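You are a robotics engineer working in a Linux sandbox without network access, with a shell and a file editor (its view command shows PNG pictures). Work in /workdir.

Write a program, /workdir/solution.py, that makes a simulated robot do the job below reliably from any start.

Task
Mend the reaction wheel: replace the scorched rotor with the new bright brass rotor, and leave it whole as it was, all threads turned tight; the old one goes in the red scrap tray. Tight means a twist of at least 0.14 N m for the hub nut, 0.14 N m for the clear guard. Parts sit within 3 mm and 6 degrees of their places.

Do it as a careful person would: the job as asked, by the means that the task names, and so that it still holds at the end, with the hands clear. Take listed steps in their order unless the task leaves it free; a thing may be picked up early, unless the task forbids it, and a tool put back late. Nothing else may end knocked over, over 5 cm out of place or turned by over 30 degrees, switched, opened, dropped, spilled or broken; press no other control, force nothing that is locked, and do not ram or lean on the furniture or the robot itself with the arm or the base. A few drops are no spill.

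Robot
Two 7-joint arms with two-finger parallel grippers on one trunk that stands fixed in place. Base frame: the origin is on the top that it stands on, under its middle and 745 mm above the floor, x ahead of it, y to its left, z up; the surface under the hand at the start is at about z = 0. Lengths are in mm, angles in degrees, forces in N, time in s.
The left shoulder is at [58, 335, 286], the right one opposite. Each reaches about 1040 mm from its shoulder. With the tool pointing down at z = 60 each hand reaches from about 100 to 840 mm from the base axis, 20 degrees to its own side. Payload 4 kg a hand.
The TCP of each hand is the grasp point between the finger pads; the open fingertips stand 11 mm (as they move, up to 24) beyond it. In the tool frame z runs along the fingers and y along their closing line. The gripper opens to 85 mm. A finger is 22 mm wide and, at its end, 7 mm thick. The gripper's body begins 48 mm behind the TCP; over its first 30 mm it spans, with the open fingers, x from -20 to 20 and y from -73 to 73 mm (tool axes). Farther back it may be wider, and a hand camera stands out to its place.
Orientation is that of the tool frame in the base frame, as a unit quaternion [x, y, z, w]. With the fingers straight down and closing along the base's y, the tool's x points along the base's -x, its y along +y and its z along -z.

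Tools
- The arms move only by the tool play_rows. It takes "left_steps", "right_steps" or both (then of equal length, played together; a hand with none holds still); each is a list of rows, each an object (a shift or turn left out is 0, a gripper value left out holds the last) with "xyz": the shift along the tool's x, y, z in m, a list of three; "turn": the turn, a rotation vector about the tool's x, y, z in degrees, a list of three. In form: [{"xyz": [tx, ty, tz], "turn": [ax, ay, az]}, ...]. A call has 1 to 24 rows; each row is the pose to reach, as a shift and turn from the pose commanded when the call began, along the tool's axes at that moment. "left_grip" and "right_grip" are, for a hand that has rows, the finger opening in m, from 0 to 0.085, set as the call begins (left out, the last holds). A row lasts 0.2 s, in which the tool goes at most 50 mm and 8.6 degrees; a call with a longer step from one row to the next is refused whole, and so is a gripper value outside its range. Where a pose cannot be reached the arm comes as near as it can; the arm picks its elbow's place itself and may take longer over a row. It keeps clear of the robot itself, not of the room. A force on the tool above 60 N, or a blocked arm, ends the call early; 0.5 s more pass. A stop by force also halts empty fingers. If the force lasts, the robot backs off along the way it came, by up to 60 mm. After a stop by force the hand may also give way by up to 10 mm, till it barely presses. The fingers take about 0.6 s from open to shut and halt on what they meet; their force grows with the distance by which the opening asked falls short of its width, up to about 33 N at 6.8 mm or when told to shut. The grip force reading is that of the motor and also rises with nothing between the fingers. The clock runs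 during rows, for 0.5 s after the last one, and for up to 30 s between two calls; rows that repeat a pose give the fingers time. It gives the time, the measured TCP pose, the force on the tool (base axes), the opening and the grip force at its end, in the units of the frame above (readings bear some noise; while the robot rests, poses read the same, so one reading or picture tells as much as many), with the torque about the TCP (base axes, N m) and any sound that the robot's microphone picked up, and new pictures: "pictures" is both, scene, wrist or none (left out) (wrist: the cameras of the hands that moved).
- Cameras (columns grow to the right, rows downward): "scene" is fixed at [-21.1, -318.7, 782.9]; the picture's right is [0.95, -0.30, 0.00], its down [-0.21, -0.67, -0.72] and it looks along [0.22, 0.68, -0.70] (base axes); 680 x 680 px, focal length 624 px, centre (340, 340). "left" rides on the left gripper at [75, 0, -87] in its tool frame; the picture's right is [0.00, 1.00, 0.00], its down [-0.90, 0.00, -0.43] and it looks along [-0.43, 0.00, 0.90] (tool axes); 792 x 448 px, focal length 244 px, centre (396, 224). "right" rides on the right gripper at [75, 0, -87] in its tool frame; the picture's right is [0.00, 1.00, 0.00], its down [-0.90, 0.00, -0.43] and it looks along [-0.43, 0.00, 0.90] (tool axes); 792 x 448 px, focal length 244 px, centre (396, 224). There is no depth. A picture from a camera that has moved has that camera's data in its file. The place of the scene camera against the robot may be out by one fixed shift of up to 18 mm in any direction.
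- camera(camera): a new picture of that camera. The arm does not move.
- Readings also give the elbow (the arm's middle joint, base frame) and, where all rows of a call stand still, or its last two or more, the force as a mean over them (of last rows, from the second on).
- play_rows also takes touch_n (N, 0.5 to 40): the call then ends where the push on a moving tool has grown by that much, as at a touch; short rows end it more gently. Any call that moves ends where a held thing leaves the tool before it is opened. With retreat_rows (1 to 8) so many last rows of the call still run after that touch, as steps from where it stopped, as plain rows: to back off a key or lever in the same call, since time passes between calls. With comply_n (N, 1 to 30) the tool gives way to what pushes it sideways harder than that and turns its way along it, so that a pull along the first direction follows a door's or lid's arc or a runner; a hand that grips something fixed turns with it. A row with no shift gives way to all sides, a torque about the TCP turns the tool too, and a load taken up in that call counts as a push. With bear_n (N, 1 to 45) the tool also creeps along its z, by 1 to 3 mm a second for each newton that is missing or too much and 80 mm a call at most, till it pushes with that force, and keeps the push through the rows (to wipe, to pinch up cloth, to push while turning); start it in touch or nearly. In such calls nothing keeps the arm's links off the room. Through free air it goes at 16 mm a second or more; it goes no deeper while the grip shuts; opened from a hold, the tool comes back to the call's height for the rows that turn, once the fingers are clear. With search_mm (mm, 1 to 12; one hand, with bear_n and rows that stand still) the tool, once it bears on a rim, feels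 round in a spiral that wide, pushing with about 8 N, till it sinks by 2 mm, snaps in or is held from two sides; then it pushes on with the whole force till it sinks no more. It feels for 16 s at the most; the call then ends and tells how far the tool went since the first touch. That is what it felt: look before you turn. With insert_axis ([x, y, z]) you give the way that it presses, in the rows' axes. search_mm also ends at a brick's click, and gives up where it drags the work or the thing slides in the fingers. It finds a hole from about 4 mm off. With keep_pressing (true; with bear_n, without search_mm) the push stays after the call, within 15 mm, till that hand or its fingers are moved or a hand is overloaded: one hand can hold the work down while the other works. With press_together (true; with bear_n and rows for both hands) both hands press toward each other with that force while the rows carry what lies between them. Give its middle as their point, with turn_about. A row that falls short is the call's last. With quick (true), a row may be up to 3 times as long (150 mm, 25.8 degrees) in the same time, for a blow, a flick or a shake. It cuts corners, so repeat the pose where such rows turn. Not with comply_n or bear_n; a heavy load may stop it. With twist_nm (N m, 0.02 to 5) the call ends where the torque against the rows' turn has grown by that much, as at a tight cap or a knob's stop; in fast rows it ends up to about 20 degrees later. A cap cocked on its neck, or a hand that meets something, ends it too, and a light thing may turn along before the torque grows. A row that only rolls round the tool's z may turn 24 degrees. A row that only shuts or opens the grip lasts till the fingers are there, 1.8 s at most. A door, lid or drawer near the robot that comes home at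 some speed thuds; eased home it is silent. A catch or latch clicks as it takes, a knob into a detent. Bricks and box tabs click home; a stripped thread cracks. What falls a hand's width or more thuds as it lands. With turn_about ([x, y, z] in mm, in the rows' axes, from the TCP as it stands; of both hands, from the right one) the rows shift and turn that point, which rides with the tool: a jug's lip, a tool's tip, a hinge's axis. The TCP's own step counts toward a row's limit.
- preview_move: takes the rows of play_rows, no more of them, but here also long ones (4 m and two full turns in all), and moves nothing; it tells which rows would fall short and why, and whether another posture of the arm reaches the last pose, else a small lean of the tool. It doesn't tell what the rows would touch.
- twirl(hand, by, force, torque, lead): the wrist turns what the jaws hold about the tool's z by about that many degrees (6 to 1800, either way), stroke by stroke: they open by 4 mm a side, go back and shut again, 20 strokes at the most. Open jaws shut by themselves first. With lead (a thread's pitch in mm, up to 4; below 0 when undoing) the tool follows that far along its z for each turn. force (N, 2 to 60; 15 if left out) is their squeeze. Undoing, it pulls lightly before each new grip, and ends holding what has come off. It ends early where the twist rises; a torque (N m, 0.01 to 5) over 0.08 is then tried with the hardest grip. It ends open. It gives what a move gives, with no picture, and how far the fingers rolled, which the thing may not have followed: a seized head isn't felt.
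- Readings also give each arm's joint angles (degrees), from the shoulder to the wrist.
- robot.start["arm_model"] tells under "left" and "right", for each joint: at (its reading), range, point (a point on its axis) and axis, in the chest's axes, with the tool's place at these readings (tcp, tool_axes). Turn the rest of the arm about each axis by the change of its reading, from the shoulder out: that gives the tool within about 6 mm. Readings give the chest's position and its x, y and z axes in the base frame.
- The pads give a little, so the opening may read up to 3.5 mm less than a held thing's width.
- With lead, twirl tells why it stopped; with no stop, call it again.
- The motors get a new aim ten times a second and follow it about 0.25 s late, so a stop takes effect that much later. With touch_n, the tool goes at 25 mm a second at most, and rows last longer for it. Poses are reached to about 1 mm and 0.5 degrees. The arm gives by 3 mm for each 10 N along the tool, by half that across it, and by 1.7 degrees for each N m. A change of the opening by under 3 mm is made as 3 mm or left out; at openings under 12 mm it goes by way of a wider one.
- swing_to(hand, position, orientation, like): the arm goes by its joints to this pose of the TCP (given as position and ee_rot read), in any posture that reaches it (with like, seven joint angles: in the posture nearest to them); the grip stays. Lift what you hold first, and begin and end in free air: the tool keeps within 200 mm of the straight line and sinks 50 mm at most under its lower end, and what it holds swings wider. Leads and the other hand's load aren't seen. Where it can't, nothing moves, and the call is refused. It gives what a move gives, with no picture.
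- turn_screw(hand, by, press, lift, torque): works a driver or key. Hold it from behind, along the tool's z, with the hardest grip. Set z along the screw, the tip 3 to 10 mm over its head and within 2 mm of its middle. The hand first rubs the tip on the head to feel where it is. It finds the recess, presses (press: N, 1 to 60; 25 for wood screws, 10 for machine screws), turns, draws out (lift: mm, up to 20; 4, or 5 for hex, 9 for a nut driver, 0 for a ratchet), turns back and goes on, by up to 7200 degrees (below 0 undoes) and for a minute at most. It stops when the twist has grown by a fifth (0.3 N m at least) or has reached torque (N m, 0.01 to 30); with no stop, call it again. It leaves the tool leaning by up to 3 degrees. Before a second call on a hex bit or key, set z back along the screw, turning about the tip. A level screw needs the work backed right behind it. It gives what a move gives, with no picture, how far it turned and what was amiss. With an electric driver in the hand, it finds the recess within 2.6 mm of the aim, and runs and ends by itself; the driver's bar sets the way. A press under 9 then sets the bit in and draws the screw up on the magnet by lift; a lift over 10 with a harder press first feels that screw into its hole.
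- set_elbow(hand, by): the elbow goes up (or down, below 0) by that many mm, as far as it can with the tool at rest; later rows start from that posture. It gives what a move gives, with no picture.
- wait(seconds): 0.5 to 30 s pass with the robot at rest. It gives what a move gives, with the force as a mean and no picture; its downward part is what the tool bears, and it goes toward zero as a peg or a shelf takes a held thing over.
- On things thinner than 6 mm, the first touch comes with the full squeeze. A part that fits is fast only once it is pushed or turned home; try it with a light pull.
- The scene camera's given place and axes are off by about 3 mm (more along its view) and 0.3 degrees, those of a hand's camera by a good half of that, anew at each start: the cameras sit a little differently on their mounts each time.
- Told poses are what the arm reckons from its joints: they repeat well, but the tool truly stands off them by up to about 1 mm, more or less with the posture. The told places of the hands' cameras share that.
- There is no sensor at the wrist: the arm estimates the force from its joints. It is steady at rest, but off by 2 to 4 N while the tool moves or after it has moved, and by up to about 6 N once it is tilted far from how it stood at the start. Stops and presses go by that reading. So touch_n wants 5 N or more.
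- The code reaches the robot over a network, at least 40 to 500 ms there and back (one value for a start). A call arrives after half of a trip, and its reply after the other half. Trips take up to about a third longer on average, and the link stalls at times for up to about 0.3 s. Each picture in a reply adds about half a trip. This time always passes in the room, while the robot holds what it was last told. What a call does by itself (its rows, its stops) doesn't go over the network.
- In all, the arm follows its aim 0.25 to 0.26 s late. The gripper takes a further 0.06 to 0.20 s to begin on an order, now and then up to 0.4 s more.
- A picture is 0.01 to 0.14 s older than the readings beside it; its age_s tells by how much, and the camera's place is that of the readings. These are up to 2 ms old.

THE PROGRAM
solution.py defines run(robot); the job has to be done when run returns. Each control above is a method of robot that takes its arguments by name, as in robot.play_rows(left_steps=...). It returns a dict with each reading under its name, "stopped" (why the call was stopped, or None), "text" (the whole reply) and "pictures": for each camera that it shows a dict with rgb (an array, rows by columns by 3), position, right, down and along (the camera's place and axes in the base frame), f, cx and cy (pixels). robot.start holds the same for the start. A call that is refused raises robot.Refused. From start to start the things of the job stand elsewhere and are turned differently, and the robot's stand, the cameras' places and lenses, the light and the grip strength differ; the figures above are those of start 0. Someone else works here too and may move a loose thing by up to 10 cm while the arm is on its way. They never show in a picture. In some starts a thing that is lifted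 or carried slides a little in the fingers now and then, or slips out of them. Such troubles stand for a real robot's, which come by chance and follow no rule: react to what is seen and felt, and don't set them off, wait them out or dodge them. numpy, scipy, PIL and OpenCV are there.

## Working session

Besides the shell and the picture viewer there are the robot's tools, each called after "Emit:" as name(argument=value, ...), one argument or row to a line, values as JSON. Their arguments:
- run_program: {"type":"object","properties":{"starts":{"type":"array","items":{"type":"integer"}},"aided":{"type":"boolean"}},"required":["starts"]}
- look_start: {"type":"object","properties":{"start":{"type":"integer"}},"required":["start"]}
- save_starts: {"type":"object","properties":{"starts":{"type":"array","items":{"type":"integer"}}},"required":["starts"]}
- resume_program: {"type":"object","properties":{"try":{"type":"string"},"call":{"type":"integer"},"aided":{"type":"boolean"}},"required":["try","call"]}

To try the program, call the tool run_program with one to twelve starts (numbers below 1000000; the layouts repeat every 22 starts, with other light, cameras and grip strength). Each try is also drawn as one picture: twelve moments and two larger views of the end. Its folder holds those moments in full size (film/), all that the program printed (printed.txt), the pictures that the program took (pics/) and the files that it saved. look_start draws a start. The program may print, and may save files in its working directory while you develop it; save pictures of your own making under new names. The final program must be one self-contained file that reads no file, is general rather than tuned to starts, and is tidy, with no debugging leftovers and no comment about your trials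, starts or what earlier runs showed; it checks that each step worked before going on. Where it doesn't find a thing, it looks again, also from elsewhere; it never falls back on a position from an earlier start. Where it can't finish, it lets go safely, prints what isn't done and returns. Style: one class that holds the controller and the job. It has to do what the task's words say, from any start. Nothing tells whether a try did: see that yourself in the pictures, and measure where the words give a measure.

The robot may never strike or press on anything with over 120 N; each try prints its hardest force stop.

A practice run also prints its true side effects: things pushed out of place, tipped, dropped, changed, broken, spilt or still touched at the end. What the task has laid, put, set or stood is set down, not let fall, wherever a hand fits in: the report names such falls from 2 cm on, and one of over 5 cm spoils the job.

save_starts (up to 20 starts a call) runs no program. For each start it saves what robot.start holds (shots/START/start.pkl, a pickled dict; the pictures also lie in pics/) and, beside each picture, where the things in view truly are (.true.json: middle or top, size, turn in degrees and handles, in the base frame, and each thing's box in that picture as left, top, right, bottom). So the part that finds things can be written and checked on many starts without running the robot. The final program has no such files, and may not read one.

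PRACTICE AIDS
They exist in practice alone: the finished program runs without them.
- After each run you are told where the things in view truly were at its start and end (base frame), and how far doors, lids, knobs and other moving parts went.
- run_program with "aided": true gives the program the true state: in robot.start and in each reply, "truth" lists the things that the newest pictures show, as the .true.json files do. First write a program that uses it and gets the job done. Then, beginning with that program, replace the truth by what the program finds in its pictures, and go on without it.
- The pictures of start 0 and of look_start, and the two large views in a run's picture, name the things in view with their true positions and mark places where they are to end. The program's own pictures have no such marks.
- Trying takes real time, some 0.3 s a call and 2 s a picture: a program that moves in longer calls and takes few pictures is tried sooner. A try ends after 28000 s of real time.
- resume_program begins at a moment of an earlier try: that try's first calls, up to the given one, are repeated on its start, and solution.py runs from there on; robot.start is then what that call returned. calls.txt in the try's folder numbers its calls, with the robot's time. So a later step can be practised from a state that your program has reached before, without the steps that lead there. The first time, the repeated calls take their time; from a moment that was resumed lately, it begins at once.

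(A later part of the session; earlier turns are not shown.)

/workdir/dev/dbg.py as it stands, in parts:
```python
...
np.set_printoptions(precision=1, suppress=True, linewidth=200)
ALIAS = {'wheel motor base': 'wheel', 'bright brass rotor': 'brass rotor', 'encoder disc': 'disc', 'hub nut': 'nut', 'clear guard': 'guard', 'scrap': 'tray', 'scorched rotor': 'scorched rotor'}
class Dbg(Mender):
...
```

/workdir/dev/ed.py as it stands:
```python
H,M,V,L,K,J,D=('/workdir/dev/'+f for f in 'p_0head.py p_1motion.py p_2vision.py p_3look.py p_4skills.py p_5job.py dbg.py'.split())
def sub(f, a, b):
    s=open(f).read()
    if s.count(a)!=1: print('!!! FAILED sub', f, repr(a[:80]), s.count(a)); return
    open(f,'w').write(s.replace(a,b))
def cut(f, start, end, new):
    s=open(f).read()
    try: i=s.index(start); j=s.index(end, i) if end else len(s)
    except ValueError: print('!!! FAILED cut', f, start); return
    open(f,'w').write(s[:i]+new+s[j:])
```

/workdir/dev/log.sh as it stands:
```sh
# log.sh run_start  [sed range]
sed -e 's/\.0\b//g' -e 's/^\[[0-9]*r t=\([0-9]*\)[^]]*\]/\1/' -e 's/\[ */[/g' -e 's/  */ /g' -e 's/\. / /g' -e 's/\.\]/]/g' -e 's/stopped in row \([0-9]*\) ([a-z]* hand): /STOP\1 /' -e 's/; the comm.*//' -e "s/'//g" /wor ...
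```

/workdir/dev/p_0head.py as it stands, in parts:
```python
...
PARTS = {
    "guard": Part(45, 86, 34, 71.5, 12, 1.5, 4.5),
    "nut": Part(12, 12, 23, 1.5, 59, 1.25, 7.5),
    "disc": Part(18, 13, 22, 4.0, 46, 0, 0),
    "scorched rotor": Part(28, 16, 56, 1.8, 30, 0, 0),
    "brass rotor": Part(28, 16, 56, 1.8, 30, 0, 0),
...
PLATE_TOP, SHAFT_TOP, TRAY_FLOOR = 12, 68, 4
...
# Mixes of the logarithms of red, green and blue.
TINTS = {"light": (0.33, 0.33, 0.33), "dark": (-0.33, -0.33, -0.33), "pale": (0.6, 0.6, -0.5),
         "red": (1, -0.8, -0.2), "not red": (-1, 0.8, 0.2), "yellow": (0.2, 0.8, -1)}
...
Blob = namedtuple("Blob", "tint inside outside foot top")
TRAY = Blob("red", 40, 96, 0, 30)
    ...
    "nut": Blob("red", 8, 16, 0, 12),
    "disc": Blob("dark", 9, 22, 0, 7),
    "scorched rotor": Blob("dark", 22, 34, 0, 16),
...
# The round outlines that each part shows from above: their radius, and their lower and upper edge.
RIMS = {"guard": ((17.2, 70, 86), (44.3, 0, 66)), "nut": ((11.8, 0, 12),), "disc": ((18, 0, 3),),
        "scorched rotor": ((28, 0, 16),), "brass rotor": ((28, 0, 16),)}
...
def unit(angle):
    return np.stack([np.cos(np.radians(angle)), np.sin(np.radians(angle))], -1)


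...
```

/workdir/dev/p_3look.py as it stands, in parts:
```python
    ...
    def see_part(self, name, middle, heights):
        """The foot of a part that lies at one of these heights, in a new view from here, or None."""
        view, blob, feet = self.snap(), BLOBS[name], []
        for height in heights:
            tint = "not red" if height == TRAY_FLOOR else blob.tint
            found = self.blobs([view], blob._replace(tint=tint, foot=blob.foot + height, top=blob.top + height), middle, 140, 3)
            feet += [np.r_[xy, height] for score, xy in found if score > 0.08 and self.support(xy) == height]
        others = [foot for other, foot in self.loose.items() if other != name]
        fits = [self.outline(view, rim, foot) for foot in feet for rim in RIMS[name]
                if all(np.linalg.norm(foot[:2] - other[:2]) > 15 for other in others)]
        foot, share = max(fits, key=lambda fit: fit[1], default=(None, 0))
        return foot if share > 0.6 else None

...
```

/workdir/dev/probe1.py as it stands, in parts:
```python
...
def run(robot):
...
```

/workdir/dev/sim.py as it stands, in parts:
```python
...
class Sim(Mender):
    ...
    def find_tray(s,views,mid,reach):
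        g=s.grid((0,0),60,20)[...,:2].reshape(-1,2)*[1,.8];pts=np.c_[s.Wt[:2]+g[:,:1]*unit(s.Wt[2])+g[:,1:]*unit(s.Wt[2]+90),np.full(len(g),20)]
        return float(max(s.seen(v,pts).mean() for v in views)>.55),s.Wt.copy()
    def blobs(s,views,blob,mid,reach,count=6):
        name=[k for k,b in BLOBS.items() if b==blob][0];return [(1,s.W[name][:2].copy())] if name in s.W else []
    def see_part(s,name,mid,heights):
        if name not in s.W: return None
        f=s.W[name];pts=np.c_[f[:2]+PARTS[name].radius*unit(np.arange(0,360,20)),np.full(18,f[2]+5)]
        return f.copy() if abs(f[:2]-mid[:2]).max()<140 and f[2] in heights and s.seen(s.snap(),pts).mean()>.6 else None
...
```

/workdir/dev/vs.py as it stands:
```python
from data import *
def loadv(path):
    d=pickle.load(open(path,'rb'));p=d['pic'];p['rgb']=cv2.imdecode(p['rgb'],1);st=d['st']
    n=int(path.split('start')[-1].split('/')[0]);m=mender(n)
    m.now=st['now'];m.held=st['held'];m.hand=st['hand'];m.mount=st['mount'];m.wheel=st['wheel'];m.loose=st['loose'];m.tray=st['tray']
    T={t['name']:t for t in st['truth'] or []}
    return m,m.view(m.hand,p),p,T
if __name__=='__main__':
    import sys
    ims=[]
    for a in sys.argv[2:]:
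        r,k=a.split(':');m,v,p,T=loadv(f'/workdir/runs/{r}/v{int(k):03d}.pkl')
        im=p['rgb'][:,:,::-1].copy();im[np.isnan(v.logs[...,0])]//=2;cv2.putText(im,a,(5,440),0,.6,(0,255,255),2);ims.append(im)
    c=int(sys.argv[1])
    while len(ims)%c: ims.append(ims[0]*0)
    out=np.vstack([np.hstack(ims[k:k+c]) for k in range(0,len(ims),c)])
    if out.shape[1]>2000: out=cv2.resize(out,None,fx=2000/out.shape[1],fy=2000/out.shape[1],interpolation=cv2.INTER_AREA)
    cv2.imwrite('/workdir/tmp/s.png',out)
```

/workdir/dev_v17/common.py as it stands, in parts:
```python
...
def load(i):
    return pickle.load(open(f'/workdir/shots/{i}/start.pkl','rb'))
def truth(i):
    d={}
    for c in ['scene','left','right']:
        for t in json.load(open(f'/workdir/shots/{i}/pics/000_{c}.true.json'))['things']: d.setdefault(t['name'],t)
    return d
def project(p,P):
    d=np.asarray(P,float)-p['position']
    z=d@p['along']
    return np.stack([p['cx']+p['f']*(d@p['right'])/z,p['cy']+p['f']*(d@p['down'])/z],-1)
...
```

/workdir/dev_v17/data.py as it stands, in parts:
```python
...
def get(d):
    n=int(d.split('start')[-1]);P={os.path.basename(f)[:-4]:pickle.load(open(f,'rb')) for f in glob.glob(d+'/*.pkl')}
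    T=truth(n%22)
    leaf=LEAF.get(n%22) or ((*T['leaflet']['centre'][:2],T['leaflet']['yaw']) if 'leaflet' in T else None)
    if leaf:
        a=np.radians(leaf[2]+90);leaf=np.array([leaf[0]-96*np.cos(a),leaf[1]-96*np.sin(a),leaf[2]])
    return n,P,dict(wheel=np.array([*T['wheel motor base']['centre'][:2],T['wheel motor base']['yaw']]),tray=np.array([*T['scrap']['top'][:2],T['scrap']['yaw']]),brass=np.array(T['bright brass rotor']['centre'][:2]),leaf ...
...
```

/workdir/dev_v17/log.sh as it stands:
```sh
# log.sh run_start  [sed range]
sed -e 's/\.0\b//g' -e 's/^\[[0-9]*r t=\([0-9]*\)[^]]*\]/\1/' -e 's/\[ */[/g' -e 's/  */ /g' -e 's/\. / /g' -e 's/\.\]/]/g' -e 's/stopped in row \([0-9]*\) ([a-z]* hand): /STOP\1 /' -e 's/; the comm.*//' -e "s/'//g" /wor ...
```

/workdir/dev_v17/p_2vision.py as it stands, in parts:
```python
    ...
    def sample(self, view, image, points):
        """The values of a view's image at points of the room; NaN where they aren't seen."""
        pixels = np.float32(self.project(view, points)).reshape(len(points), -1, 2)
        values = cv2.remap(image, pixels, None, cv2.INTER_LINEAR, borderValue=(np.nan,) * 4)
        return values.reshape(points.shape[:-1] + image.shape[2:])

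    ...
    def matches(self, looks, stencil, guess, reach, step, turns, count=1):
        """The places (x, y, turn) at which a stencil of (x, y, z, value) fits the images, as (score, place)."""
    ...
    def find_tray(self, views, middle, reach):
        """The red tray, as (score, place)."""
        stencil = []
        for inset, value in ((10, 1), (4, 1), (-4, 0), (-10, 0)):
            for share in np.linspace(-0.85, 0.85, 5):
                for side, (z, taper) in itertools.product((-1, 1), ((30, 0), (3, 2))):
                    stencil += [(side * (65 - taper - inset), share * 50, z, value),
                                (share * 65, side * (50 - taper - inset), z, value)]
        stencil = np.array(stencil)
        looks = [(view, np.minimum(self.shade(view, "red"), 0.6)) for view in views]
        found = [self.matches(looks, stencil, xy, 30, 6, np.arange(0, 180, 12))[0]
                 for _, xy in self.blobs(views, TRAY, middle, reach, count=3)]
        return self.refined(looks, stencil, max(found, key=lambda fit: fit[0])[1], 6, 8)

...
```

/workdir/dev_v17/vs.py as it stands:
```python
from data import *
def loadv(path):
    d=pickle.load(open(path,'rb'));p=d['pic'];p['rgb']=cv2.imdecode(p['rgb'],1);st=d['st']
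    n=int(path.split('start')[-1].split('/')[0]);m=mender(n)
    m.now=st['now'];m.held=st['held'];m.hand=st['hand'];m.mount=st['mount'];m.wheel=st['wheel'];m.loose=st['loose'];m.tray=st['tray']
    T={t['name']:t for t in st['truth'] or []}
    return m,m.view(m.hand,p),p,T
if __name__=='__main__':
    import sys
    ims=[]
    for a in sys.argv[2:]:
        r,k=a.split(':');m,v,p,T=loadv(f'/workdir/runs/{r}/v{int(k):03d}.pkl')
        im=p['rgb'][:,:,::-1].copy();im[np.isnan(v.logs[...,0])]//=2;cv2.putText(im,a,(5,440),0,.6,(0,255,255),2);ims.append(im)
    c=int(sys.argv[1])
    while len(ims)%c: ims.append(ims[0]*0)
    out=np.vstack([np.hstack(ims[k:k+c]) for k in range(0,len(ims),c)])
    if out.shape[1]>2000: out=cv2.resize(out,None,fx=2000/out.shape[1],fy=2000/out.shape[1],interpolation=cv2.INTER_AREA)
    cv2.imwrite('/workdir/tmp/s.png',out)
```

View /workdir/tmp/a.png

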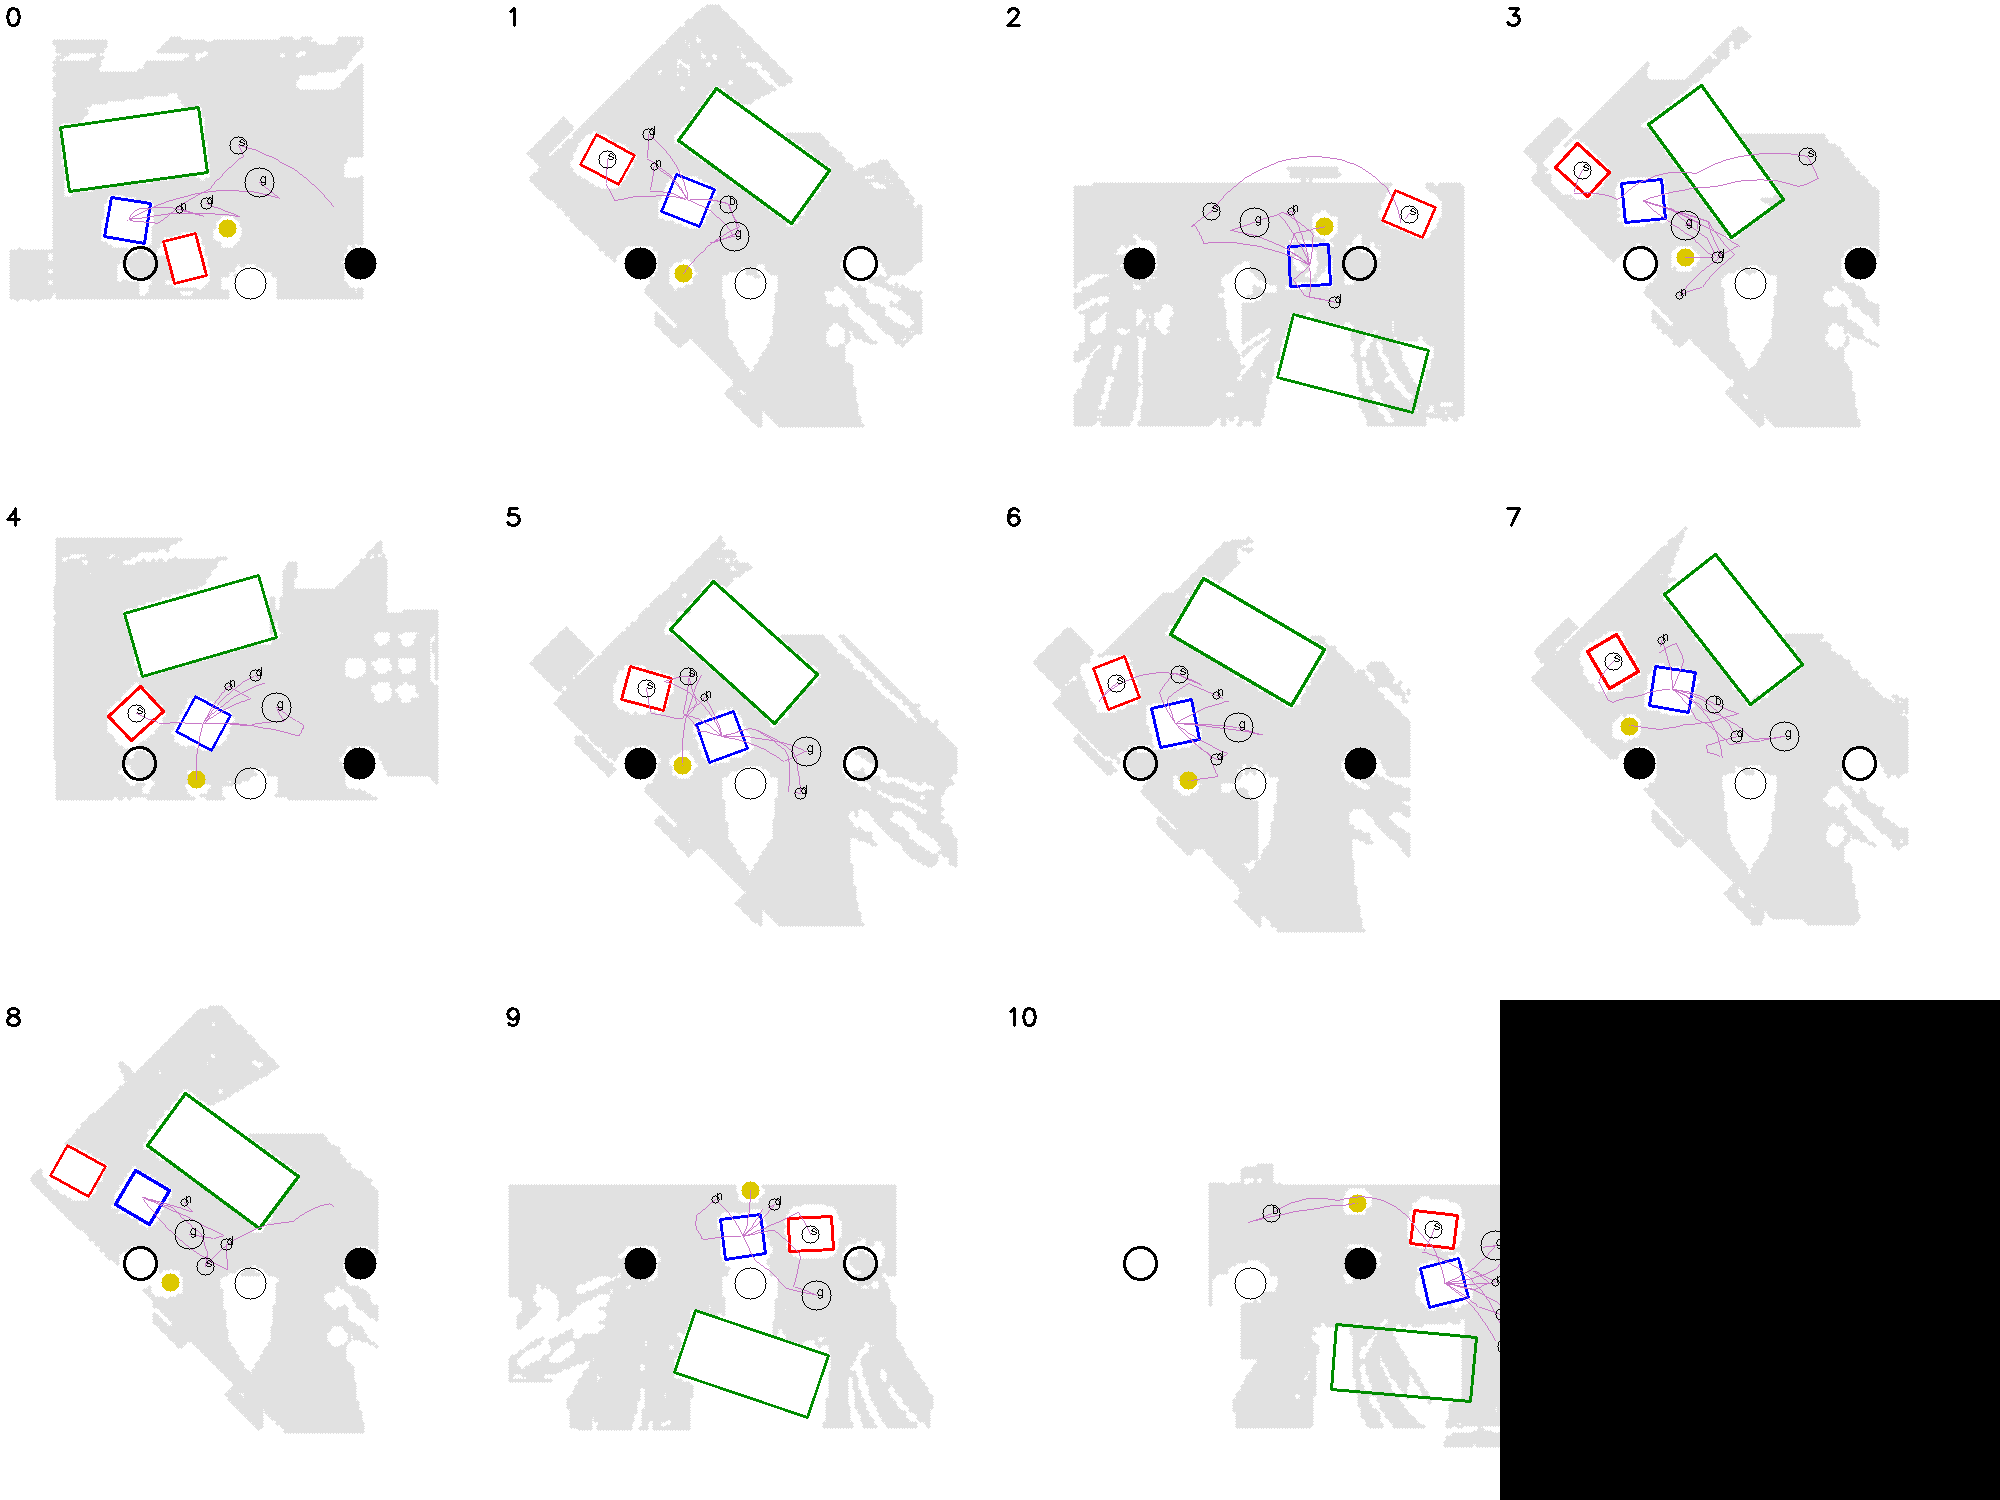

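View /workdir/tmp/b.png

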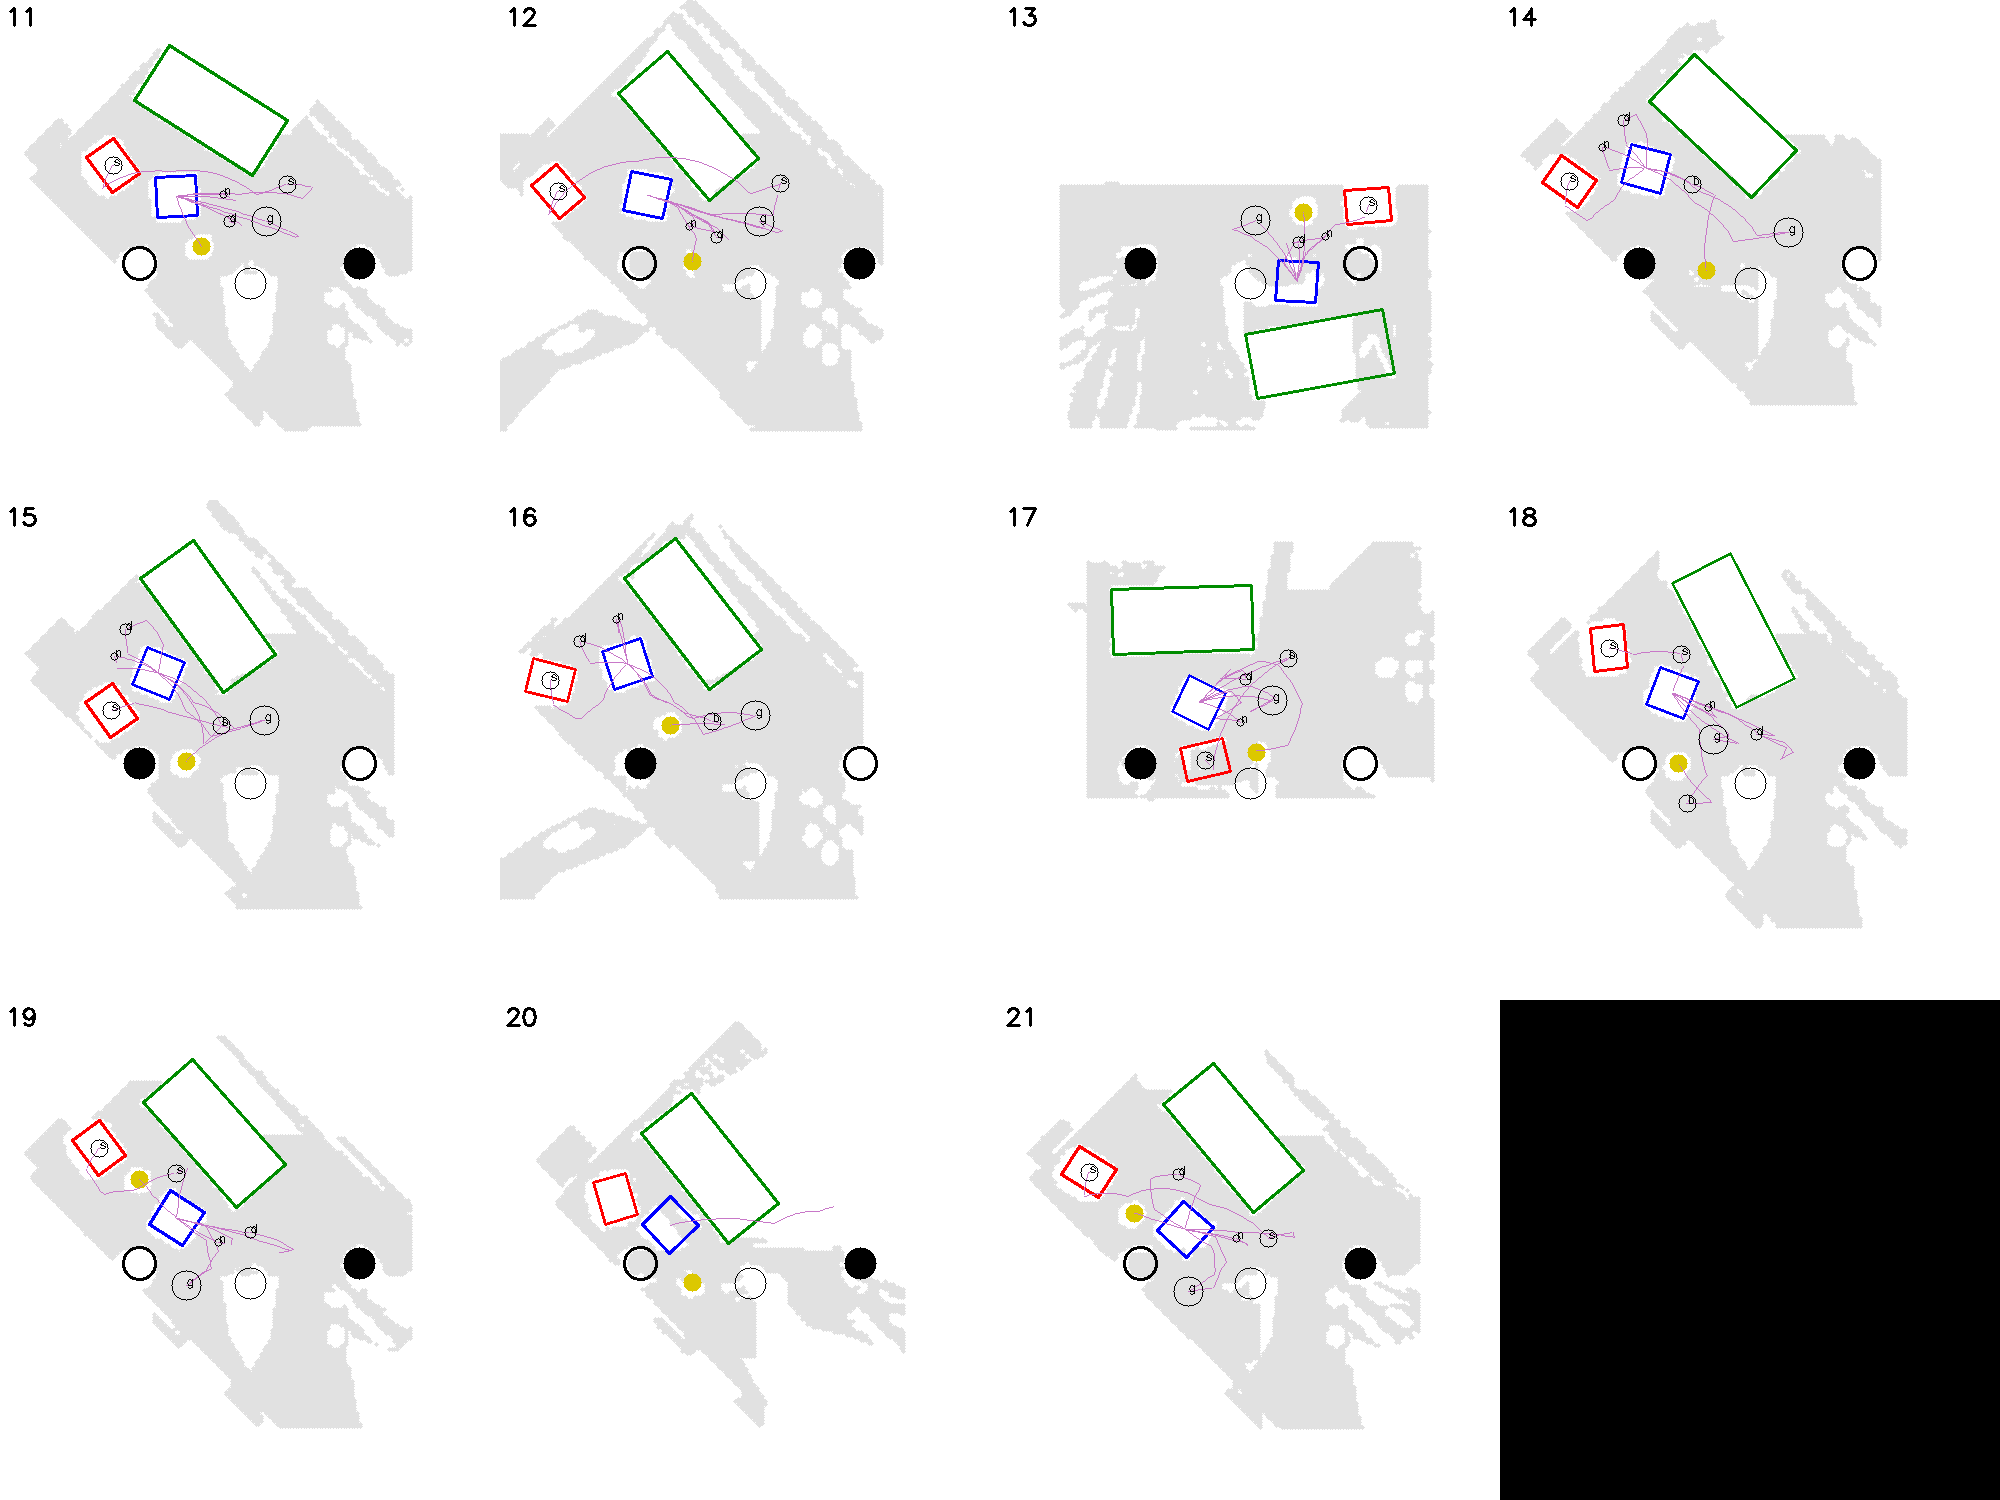

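```bash
cd /workdir/dev; sh log.sh 018_start1 400 | grep -E "snap (3[1-7]|5[0-9]) " | sed -e 's/ wheel [^|]*|//' -e 's/scorched rotor[^|]*|//' -e 's/brass rotor[^|]*|//' | cut -c1-170 | head -14; sh log.sh 018_start1 200 | grep -E "see_part \[|DROP|> fetch|> take |seek" | cut -c1-120 | head -40; sh log.sh 018_start3 200 | grep -B2 "< find_tray" | grep -E "snap|<" | cut -c1-100
cat > t21.py <<'E'
from vs import *
import sys
ims=[]
for a in sys.argv[1:]:
    r,k,name=a.split(':');m,v,p,T=loadv(f'/workdir/runs/{r}/v{int(k):03d}.pkl')
    t=[t for n,t in T.items() if name in n][0];c=np.array(t['centre'],float)
    u=m.project(v,c);s=int(60*v.f/np.linalg.norm(c-v.position))
    im=cv2.getRectSubPix(p['rgb'][:,:,::-1].copy(),(2*s,2*s),tuple(map(float,u)));im=cv2.resize(im,(330,330),interpolation=cv2.INTER_CUBIC)
    cv2.putText(im,a[4:],(3,14),0,.45,(0,255,255),1);ims.append(im)
while len(ims)%4: ims.append(ims[0]*0)
cv2.imwrite('/workdir/tmp/s.png',np.vstack([np.hstack(ims[k:k+4]) for k in range(0,len(ims),4)]))
E
```

```text
516 snap 31  disc [464, 302, 6] y-84 | nut [369, 286, 6] y-61 | guard [145, 47, 43] y140 | scorched rotor [370, 429, 12] y-83
537 snap 32  disc [464, 302, 6] y-84 | nut [369, 286, 6] y-61 | guard [145, 47, 43] y140 | scorched rotor [370, 429, 12] y-83
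554 snap 33  disc [464, 302, 6] y-84 | nut [369, 286, 6] y-61 | guard [145, 47, 43] y140 | scorched rotor [370, 429, 12] y-83
557 snap 34  disc [464, 302, 6] y-84 | nut [369, 286, 6] y-61 | guard [145, 47, 43] y140 | scorched rotor [370, 429, 12] y-83
561 snap 35  disc [464, 302, 6] y-84 | nut [369, 286, 6] y-61 | guard [145, 47, 43] y140 | scorched rotor [370, 429, 12] y-83
567 snap 36  disc [464, 302, 6] y-84 | nut [369, 286, 6] y-61 | guard [145, 47, 43] y140 | scorched rotor [370, 429, 12] y-83
581 snap 37  disc [464, 302, 6] y-84 | nut [369, 286, 6] y-61 | guard [145, 47, 43] y140 | scorched rotor [370, 429, 12] y-83
681 snap 50  disc [464, 302, 6] y-84 | guard [145, 47, 43] y140 | scorched rotor [370, 429, 12] y-83
692 snap 51  disc [464, 302, 6] y-84 | nut [369, 286, 6] y-61 | guard [145, 47, 43] y140 | scorched rotor [370, 429, 12] y-83
707 snap 52  disc [253, 185, 86] y-102 | nut [369, 286, 6] y-61 | guard [145, 47, 43] y140 | scorched rotor [370, 429, 12] y-83
719 snap 53  disc [253, 186, 52] y-103 | nut [369, 286, 6] y-61 | guard [145, 47, 43] y140 | scorched rotor [370, 429, 12] y-83
734 snap 54  disc [253, 186, 52] y-103 | nut [253, 186, 86] y-76 | guard [145, 47, 43] y140 | scorched rotor [370, 429, 12] y-83
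748 snap 55  disc [253, 185, 52] y-103 | nut [253, 185, 72] y-162 | guard [145, 47, 43] y140 | scorched rotor [370, 429, 12] y-83
782 snap 56  disc [254, 185, 52] y-103 | nut [254, 185, 70] y111 | guard [145, 47, 43] y140 | scorched rotor [370, 429, 12] y-83
51 > take guard [250.3 186.3 12 ] -106.65
169 > take nut [251.2 186.1 59 ] -106.65
365 > take disc [253.4 185.2 46 ] -31.65
398 > take scorched rotor [253.4 185.3 30 ] -31.65
436 < see_part [370.8 428.5 4 ]
436 > fetch brass rotor left
452 < see_part [30.9 199.9 0 ]
452 > take brass rotor [30.9 199.9 0 ] 143.02 0
494 < see_part [243 63.6 0 ]
494 > take brass rotor [243 63.6 0 ] -6.02 0
504 > fetch brass rotor left
507 < see_part [244.4 33 0 ]
516 < see_part [245.1 32.9 0 ]
516 > take brass rotor [245.1 32.9 0 ] -198.17 0
551 > fetch disc left
554 > seek disc
683 > fetch disc left
692 < see_part [464.5 302.6 0 ]
692 > take disc [464.5 302.6 0 ] -3.91 0
716 > fetch nut left
719 < see_part [369.7 286.7 0 ]
719 > take nut [369.7 286.7 0 ] -7.99 0
934 > fetch guard left
937 < see_part [146 46.7 0 ]
937 > take guard [146 46.7 0 ] -73.21 0
27 snap 4 wheel [247, 320, 34] y-174 | brass rotor [78, 194, 8] y75 | disc [247, 320, 52] y-174 | nu
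27 < find_tray (np.float64(1.08), array([337.9, 503.1, 48 ]))
633 snap 34 wheel [243, 322, 34] y-172 | brass rotor [78, 194, 8] y75 | disc [237, 213, 6] y-178 | n
633 < find_tray (np.float64(0.02), array([199.3, 353.1, 157.1]))
636 snap 35 wheel [243, 322, 34] y-172 | brass rotor [78, 194, 8] y75 | disc [237, 213, 6] y-178 | n
636 < find_tray (np.float64(0.37), array([339.4, 506.7, 48 ]))
647 snap 36 wheel [243, 322, 34] y-172 | brass rotor [78, 194, 8] y75 | disc [237, 213, 6] y-178 | n
647 < find_tray (np.float64(0.23), array([337.9, 504.3, 49.1]))
```

```bash
cd /workdir/dev; python3 t21.py 018_start1:33:disc 018_start1:34:disc 018_start1:35:disc 018_start1:51:disc; python3 - <<'E'
import cv2,numpy as np,subprocess
a=cv2.imread('/workdir/tmp/s.png')
subprocess.run('python3 vs.py 2 018_start3:34 018_start3:36',shell=True)
b=cv2.imread('/workdir/tmp/s.png');b=cv2.resize(b,(a.shape[1],int(b.shape[0]*a.shape[1]/b.shape[1])))
cv2.imwrite('/workdir/tmp/s.png',np.vstack([a,b]))
E
```

```text
(no output)
```

View /workdir/tmp/s.png

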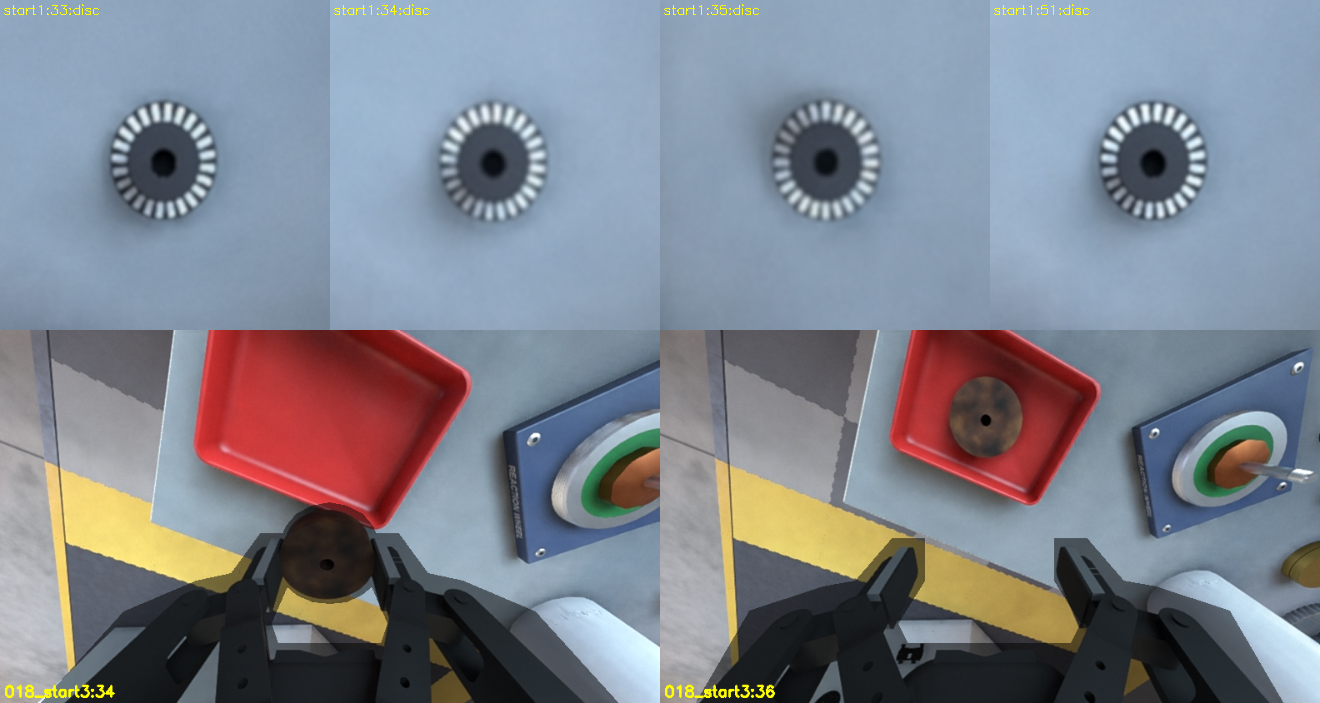

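```bash
cd /workdir/dev; cat > e31.py <<'E'
from ed import *
sub(H,'"disc": Blob("dark", 9, 22, 0, 7),','"disc": Blob("dark", 7.5, 15.5, 3, 11),')
sub(H,'"disc": ((18, 0, 3),),','"disc": ((11, 3, 13), (18, 0, 3)),')
sub(V,'''        found = [self.matches(looks, stencil, xy, 30, 6, np.arange(0, 180, 12))[0]
                 for _, xy in self.blobs(views, TRAY, middle, reach, count=3)]
''','''        areas = [(middle, reach)] if reach < 200 else [(xy, 30) for _, xy in self.blobs(views, TRAY, middle, reach, 3)]
        found = [self.matches(looks, stencil, *area, 6, np.arange(0, 180, 12))[0] for area in areas]
''')
E
python3 e31.py
cat > t22.py <<'E'
# see_part on all saved views where the part stands loose and within 110 mm of the point under the camera
from vs import *
import sys,collections
AL={'bright brass rotor':'brass rotor','encoder disc':'disc','hub nut':'nut','clear guard':'guard','scorched rotor':'scorched rotor'}
want=sys.argv[1].split(',');res=collections.defaultdict(list)
for f in sorted(sum((glob.glob(f'/workdir/runs/{r}_start*/v*.pkl') for r in sys.argv[2].split(',')),[])):
    st=pickle.load(open(f,'rb'))['st'];T={AL.get(t['name']):t for t in st['truth'] or []};m=None
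    if st['wheel'] is None or st['held']: continue
    for name in want:
        if name not in T or 'centre' not in T[name]: continue
        c=np.array(T[name]['centre'],float);z=c[2]-PARTS[name].height/2
        if not -1.5<z<5.5 or np.linalg.norm(c[:2]-st['wheel'][:2])<60: continue
        if m is None: m,v,p,_=loadv(f)
        if np.linalg.norm(c[:2]-v.position[:2])>120 or v.position[2]>350: continue
        pts=np.float32(np.c_[c[:2]+PARTS[name].radius*unit(np.arange(0,360,20)),np.full(18,c[2])])
        if np.isfinite(m.sample(v,v.logs[...,0],pts[None])).mean()<.8: continue
        m.snap=lambda:v;m.loose={};sh=[];o=m.outline
        def ol(*a): r=o(*a);sh.append((np.linalg.norm(r[0][:2]-c[:2])<3,r[1]));return r
        m.outline=ol;foot=m.see_part(name,c+[20,-30,0],[0 if z<2 else 4]);m.outline=o
        good=max([s for g,s in sh if g],default=0);bad=max([s for g,s in sh if not g],default=0)
        res[name].append((f[14:].replace('_start','_').replace('.pkl',''),None if foot is None else np.linalg.norm(foot[:2]-c[:2]),good,bad,v.position[2]))
for name,R_ in res.items():
    e=[r[1] for r in R_ if r[1] is not None];print(name,len(R_),'err med/max',np.round([np.median(e),max(e)],1),'good min/med',np.round([min(r[2] for r in R_),np.median([r[2] for r in R_])],2),'bad max',round(max(r[3] for r in R_),2))
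    for r in R_:
        if r[1] is None or r[1]>3 or r[2]<.7: print('   ',r[0],r[1] and round(r[1],1),*np.round(r[2:],2))
E
python3 t22.py "disc,nut,guard,brass rotor,scorched rotor" 017,018 | head -50
python3 - <<'E'
from vs import *
import time
for k in (34,35,36):
    m,v,p,T=loadv(f'/workdir/runs/018_start3/v{k:03d}.pkl');t=time.time();print(m.find_tray([v],m.tray+[40,-60,0],130),time.time()-t)
E
```

```text
nut 97 err med/max [1.  3.8] good min/med [0. 1.] bad max 0.97
    017_17/v036 None 0.58 0.0 236.4
    017_17/v038 0.7 0.62 0.26 236.7
    017_17/v045 None 0.6 0.0 191.7
    017_2/v037 3.8 0.0 0.88 228.5
    018_3/v040 3.2 0.0 0.97 173.0
scorched rotor 181 err med/max [0.6 4.1] good min/med [0. 1.] bad max 0.94
    017_2/v028 4.1 0.0 0.94 157.3
    018_10/v026 None 0.0 0.18 157.2
brass rotor 25 err med/max [1.  3.3] good min/med [0. 1.] bad max 1.0
    017_2/v037 None 0.58 0.0 228.5
    017_2/v038 3.3 0.0 1.0 238.9
    018_1/v029 0.6 0.64 0.0 168.0
disc 31 err med/max [ 0.9 41.4] good min/med [0.65 0.92] bad max 1.0
    017_17/v050 41.4 0.65 0.97 174.7
guard 9 err med/max [0.6 1.2] good min/med [0.76 0.97] bad max 0
(np.float64(0.10457941889762878), array([342.5 , 505.2 ,  49.07])) 0.1844794750213623
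(np.float64(0.36964932084083557), array([338.6, 507.3,  48. ])) 0.18097162246704102
(np.float64(0.22555138170719147), array([338. , 503.7,  48. ])) 0.18268322944641113
```

```bash
cd /workdir/dev; python3 - <<'E'
from ed import *
sub(H,'"dark": (-0.33, -0.33, -0.33)','"dark": (-1, 0, 0)')
sub(L,'''            tint = "not red" if height == TRAY_FLOOR else blob.tint
''','''            tint = "not red" if height == TRAY_FLOOR else blob.tint
''')
E
python3 t22.py "disc,scorched rotor" 017,018 | head -20
cat > t23.py <<'E'
from vs import *
G=[];B=[]
for f in sorted(glob.glob('/workdir/runs/018_start*/v*.pkl'))[::2]:
    st=pickle.load(open(f,'rb'))['st']
    if st['wheel'] is None: continue
    m,v,p,T=loadv(f)
    if v.position[2]>350: continue
    n=int(f.split('start')[-1].split('/')[0]);t=np.array(truth(n)['scrap']['top'][:2])
    s,pl=m.find_tray([v],v.position,130);e=np.linalg.norm(pl[:2]-t)
    (G if e<10 else B).append((round(float(s),2),int(e),int(np.linalg.norm(v.position[:2]-t))))
print(sorted(G));print(sorted(B)[::-1][:15])
E
python3 t23.py
```

```text
scorched rotor 181 err med/max [0.6 4.1] good min/med [0.   0.94] bad max 0.94
    017_2/v028 4.1 0.0 0.94 157.3
    018_0/v033 None 0.0 0.32 167.7
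    018_0/v047 0.4 0.62 0.0 168.5
    018_10/v026 1.4 0.67 0.0 157.2
    018_2/v034 None 0.0 0.36 236.1
    018_2/v035 None 0.0 0.26 237.5
    018_2/v036 None 0.0 0.21 236.7
    018_2/v041 0.5 0.69 0.0 235.8
    018_2/v046 None 0.0 0.26 236.7
    018_2/v048 0.8 0.67 0.0 237.1
    018_2/v051 None 0.0 0.28 236.2
    018_2/v052 None 0.0 0.25 235.6
    018_2/v065 None 0.0 0.35 236.8
    018_2/v073 0.4 0.67 0.0 237.3
    018_2/v074 None 0.0 0.29 237.3
    018_2/v078 None 0.0 0.0 237.9
    018_2/v079 None 0.0 0.29 236.3
    018_2/v082 None 0.0 0.18 236.8
    018_2/v083 None 0.0 0.33 236.2
[(0.09, 3, 17), (0.1, 3, 1), (0.15, 4, 11), (0.16, 1, 3), (0.16, 1, 97), (0.16, 2, 0), (0.16, 6, 141), (0.23, 2, 3), (0.24, 3, 111), (0.24, 4, 112), (0.24, 4, 114), (0.33, 2, 2), (0.33, 2, 156), (0.34, 1, 0), (0.35, 3, 156)]
[(0.21, 22, 96), (0.12, 10, 134), (0.11, 10, 135), (0.08, 16, 137), (0.07, 299, 367), (0.07, 288, 272), (0.06, 309, 329), (0.06, 245, 317), (0.06, 81, 224), (0.05, 308, 329), (0.05, 307, 329), (0.05, 300, 389), (0.05, 297, 389), (0.05, 241, 386), (0.05, 189, 175)]
```

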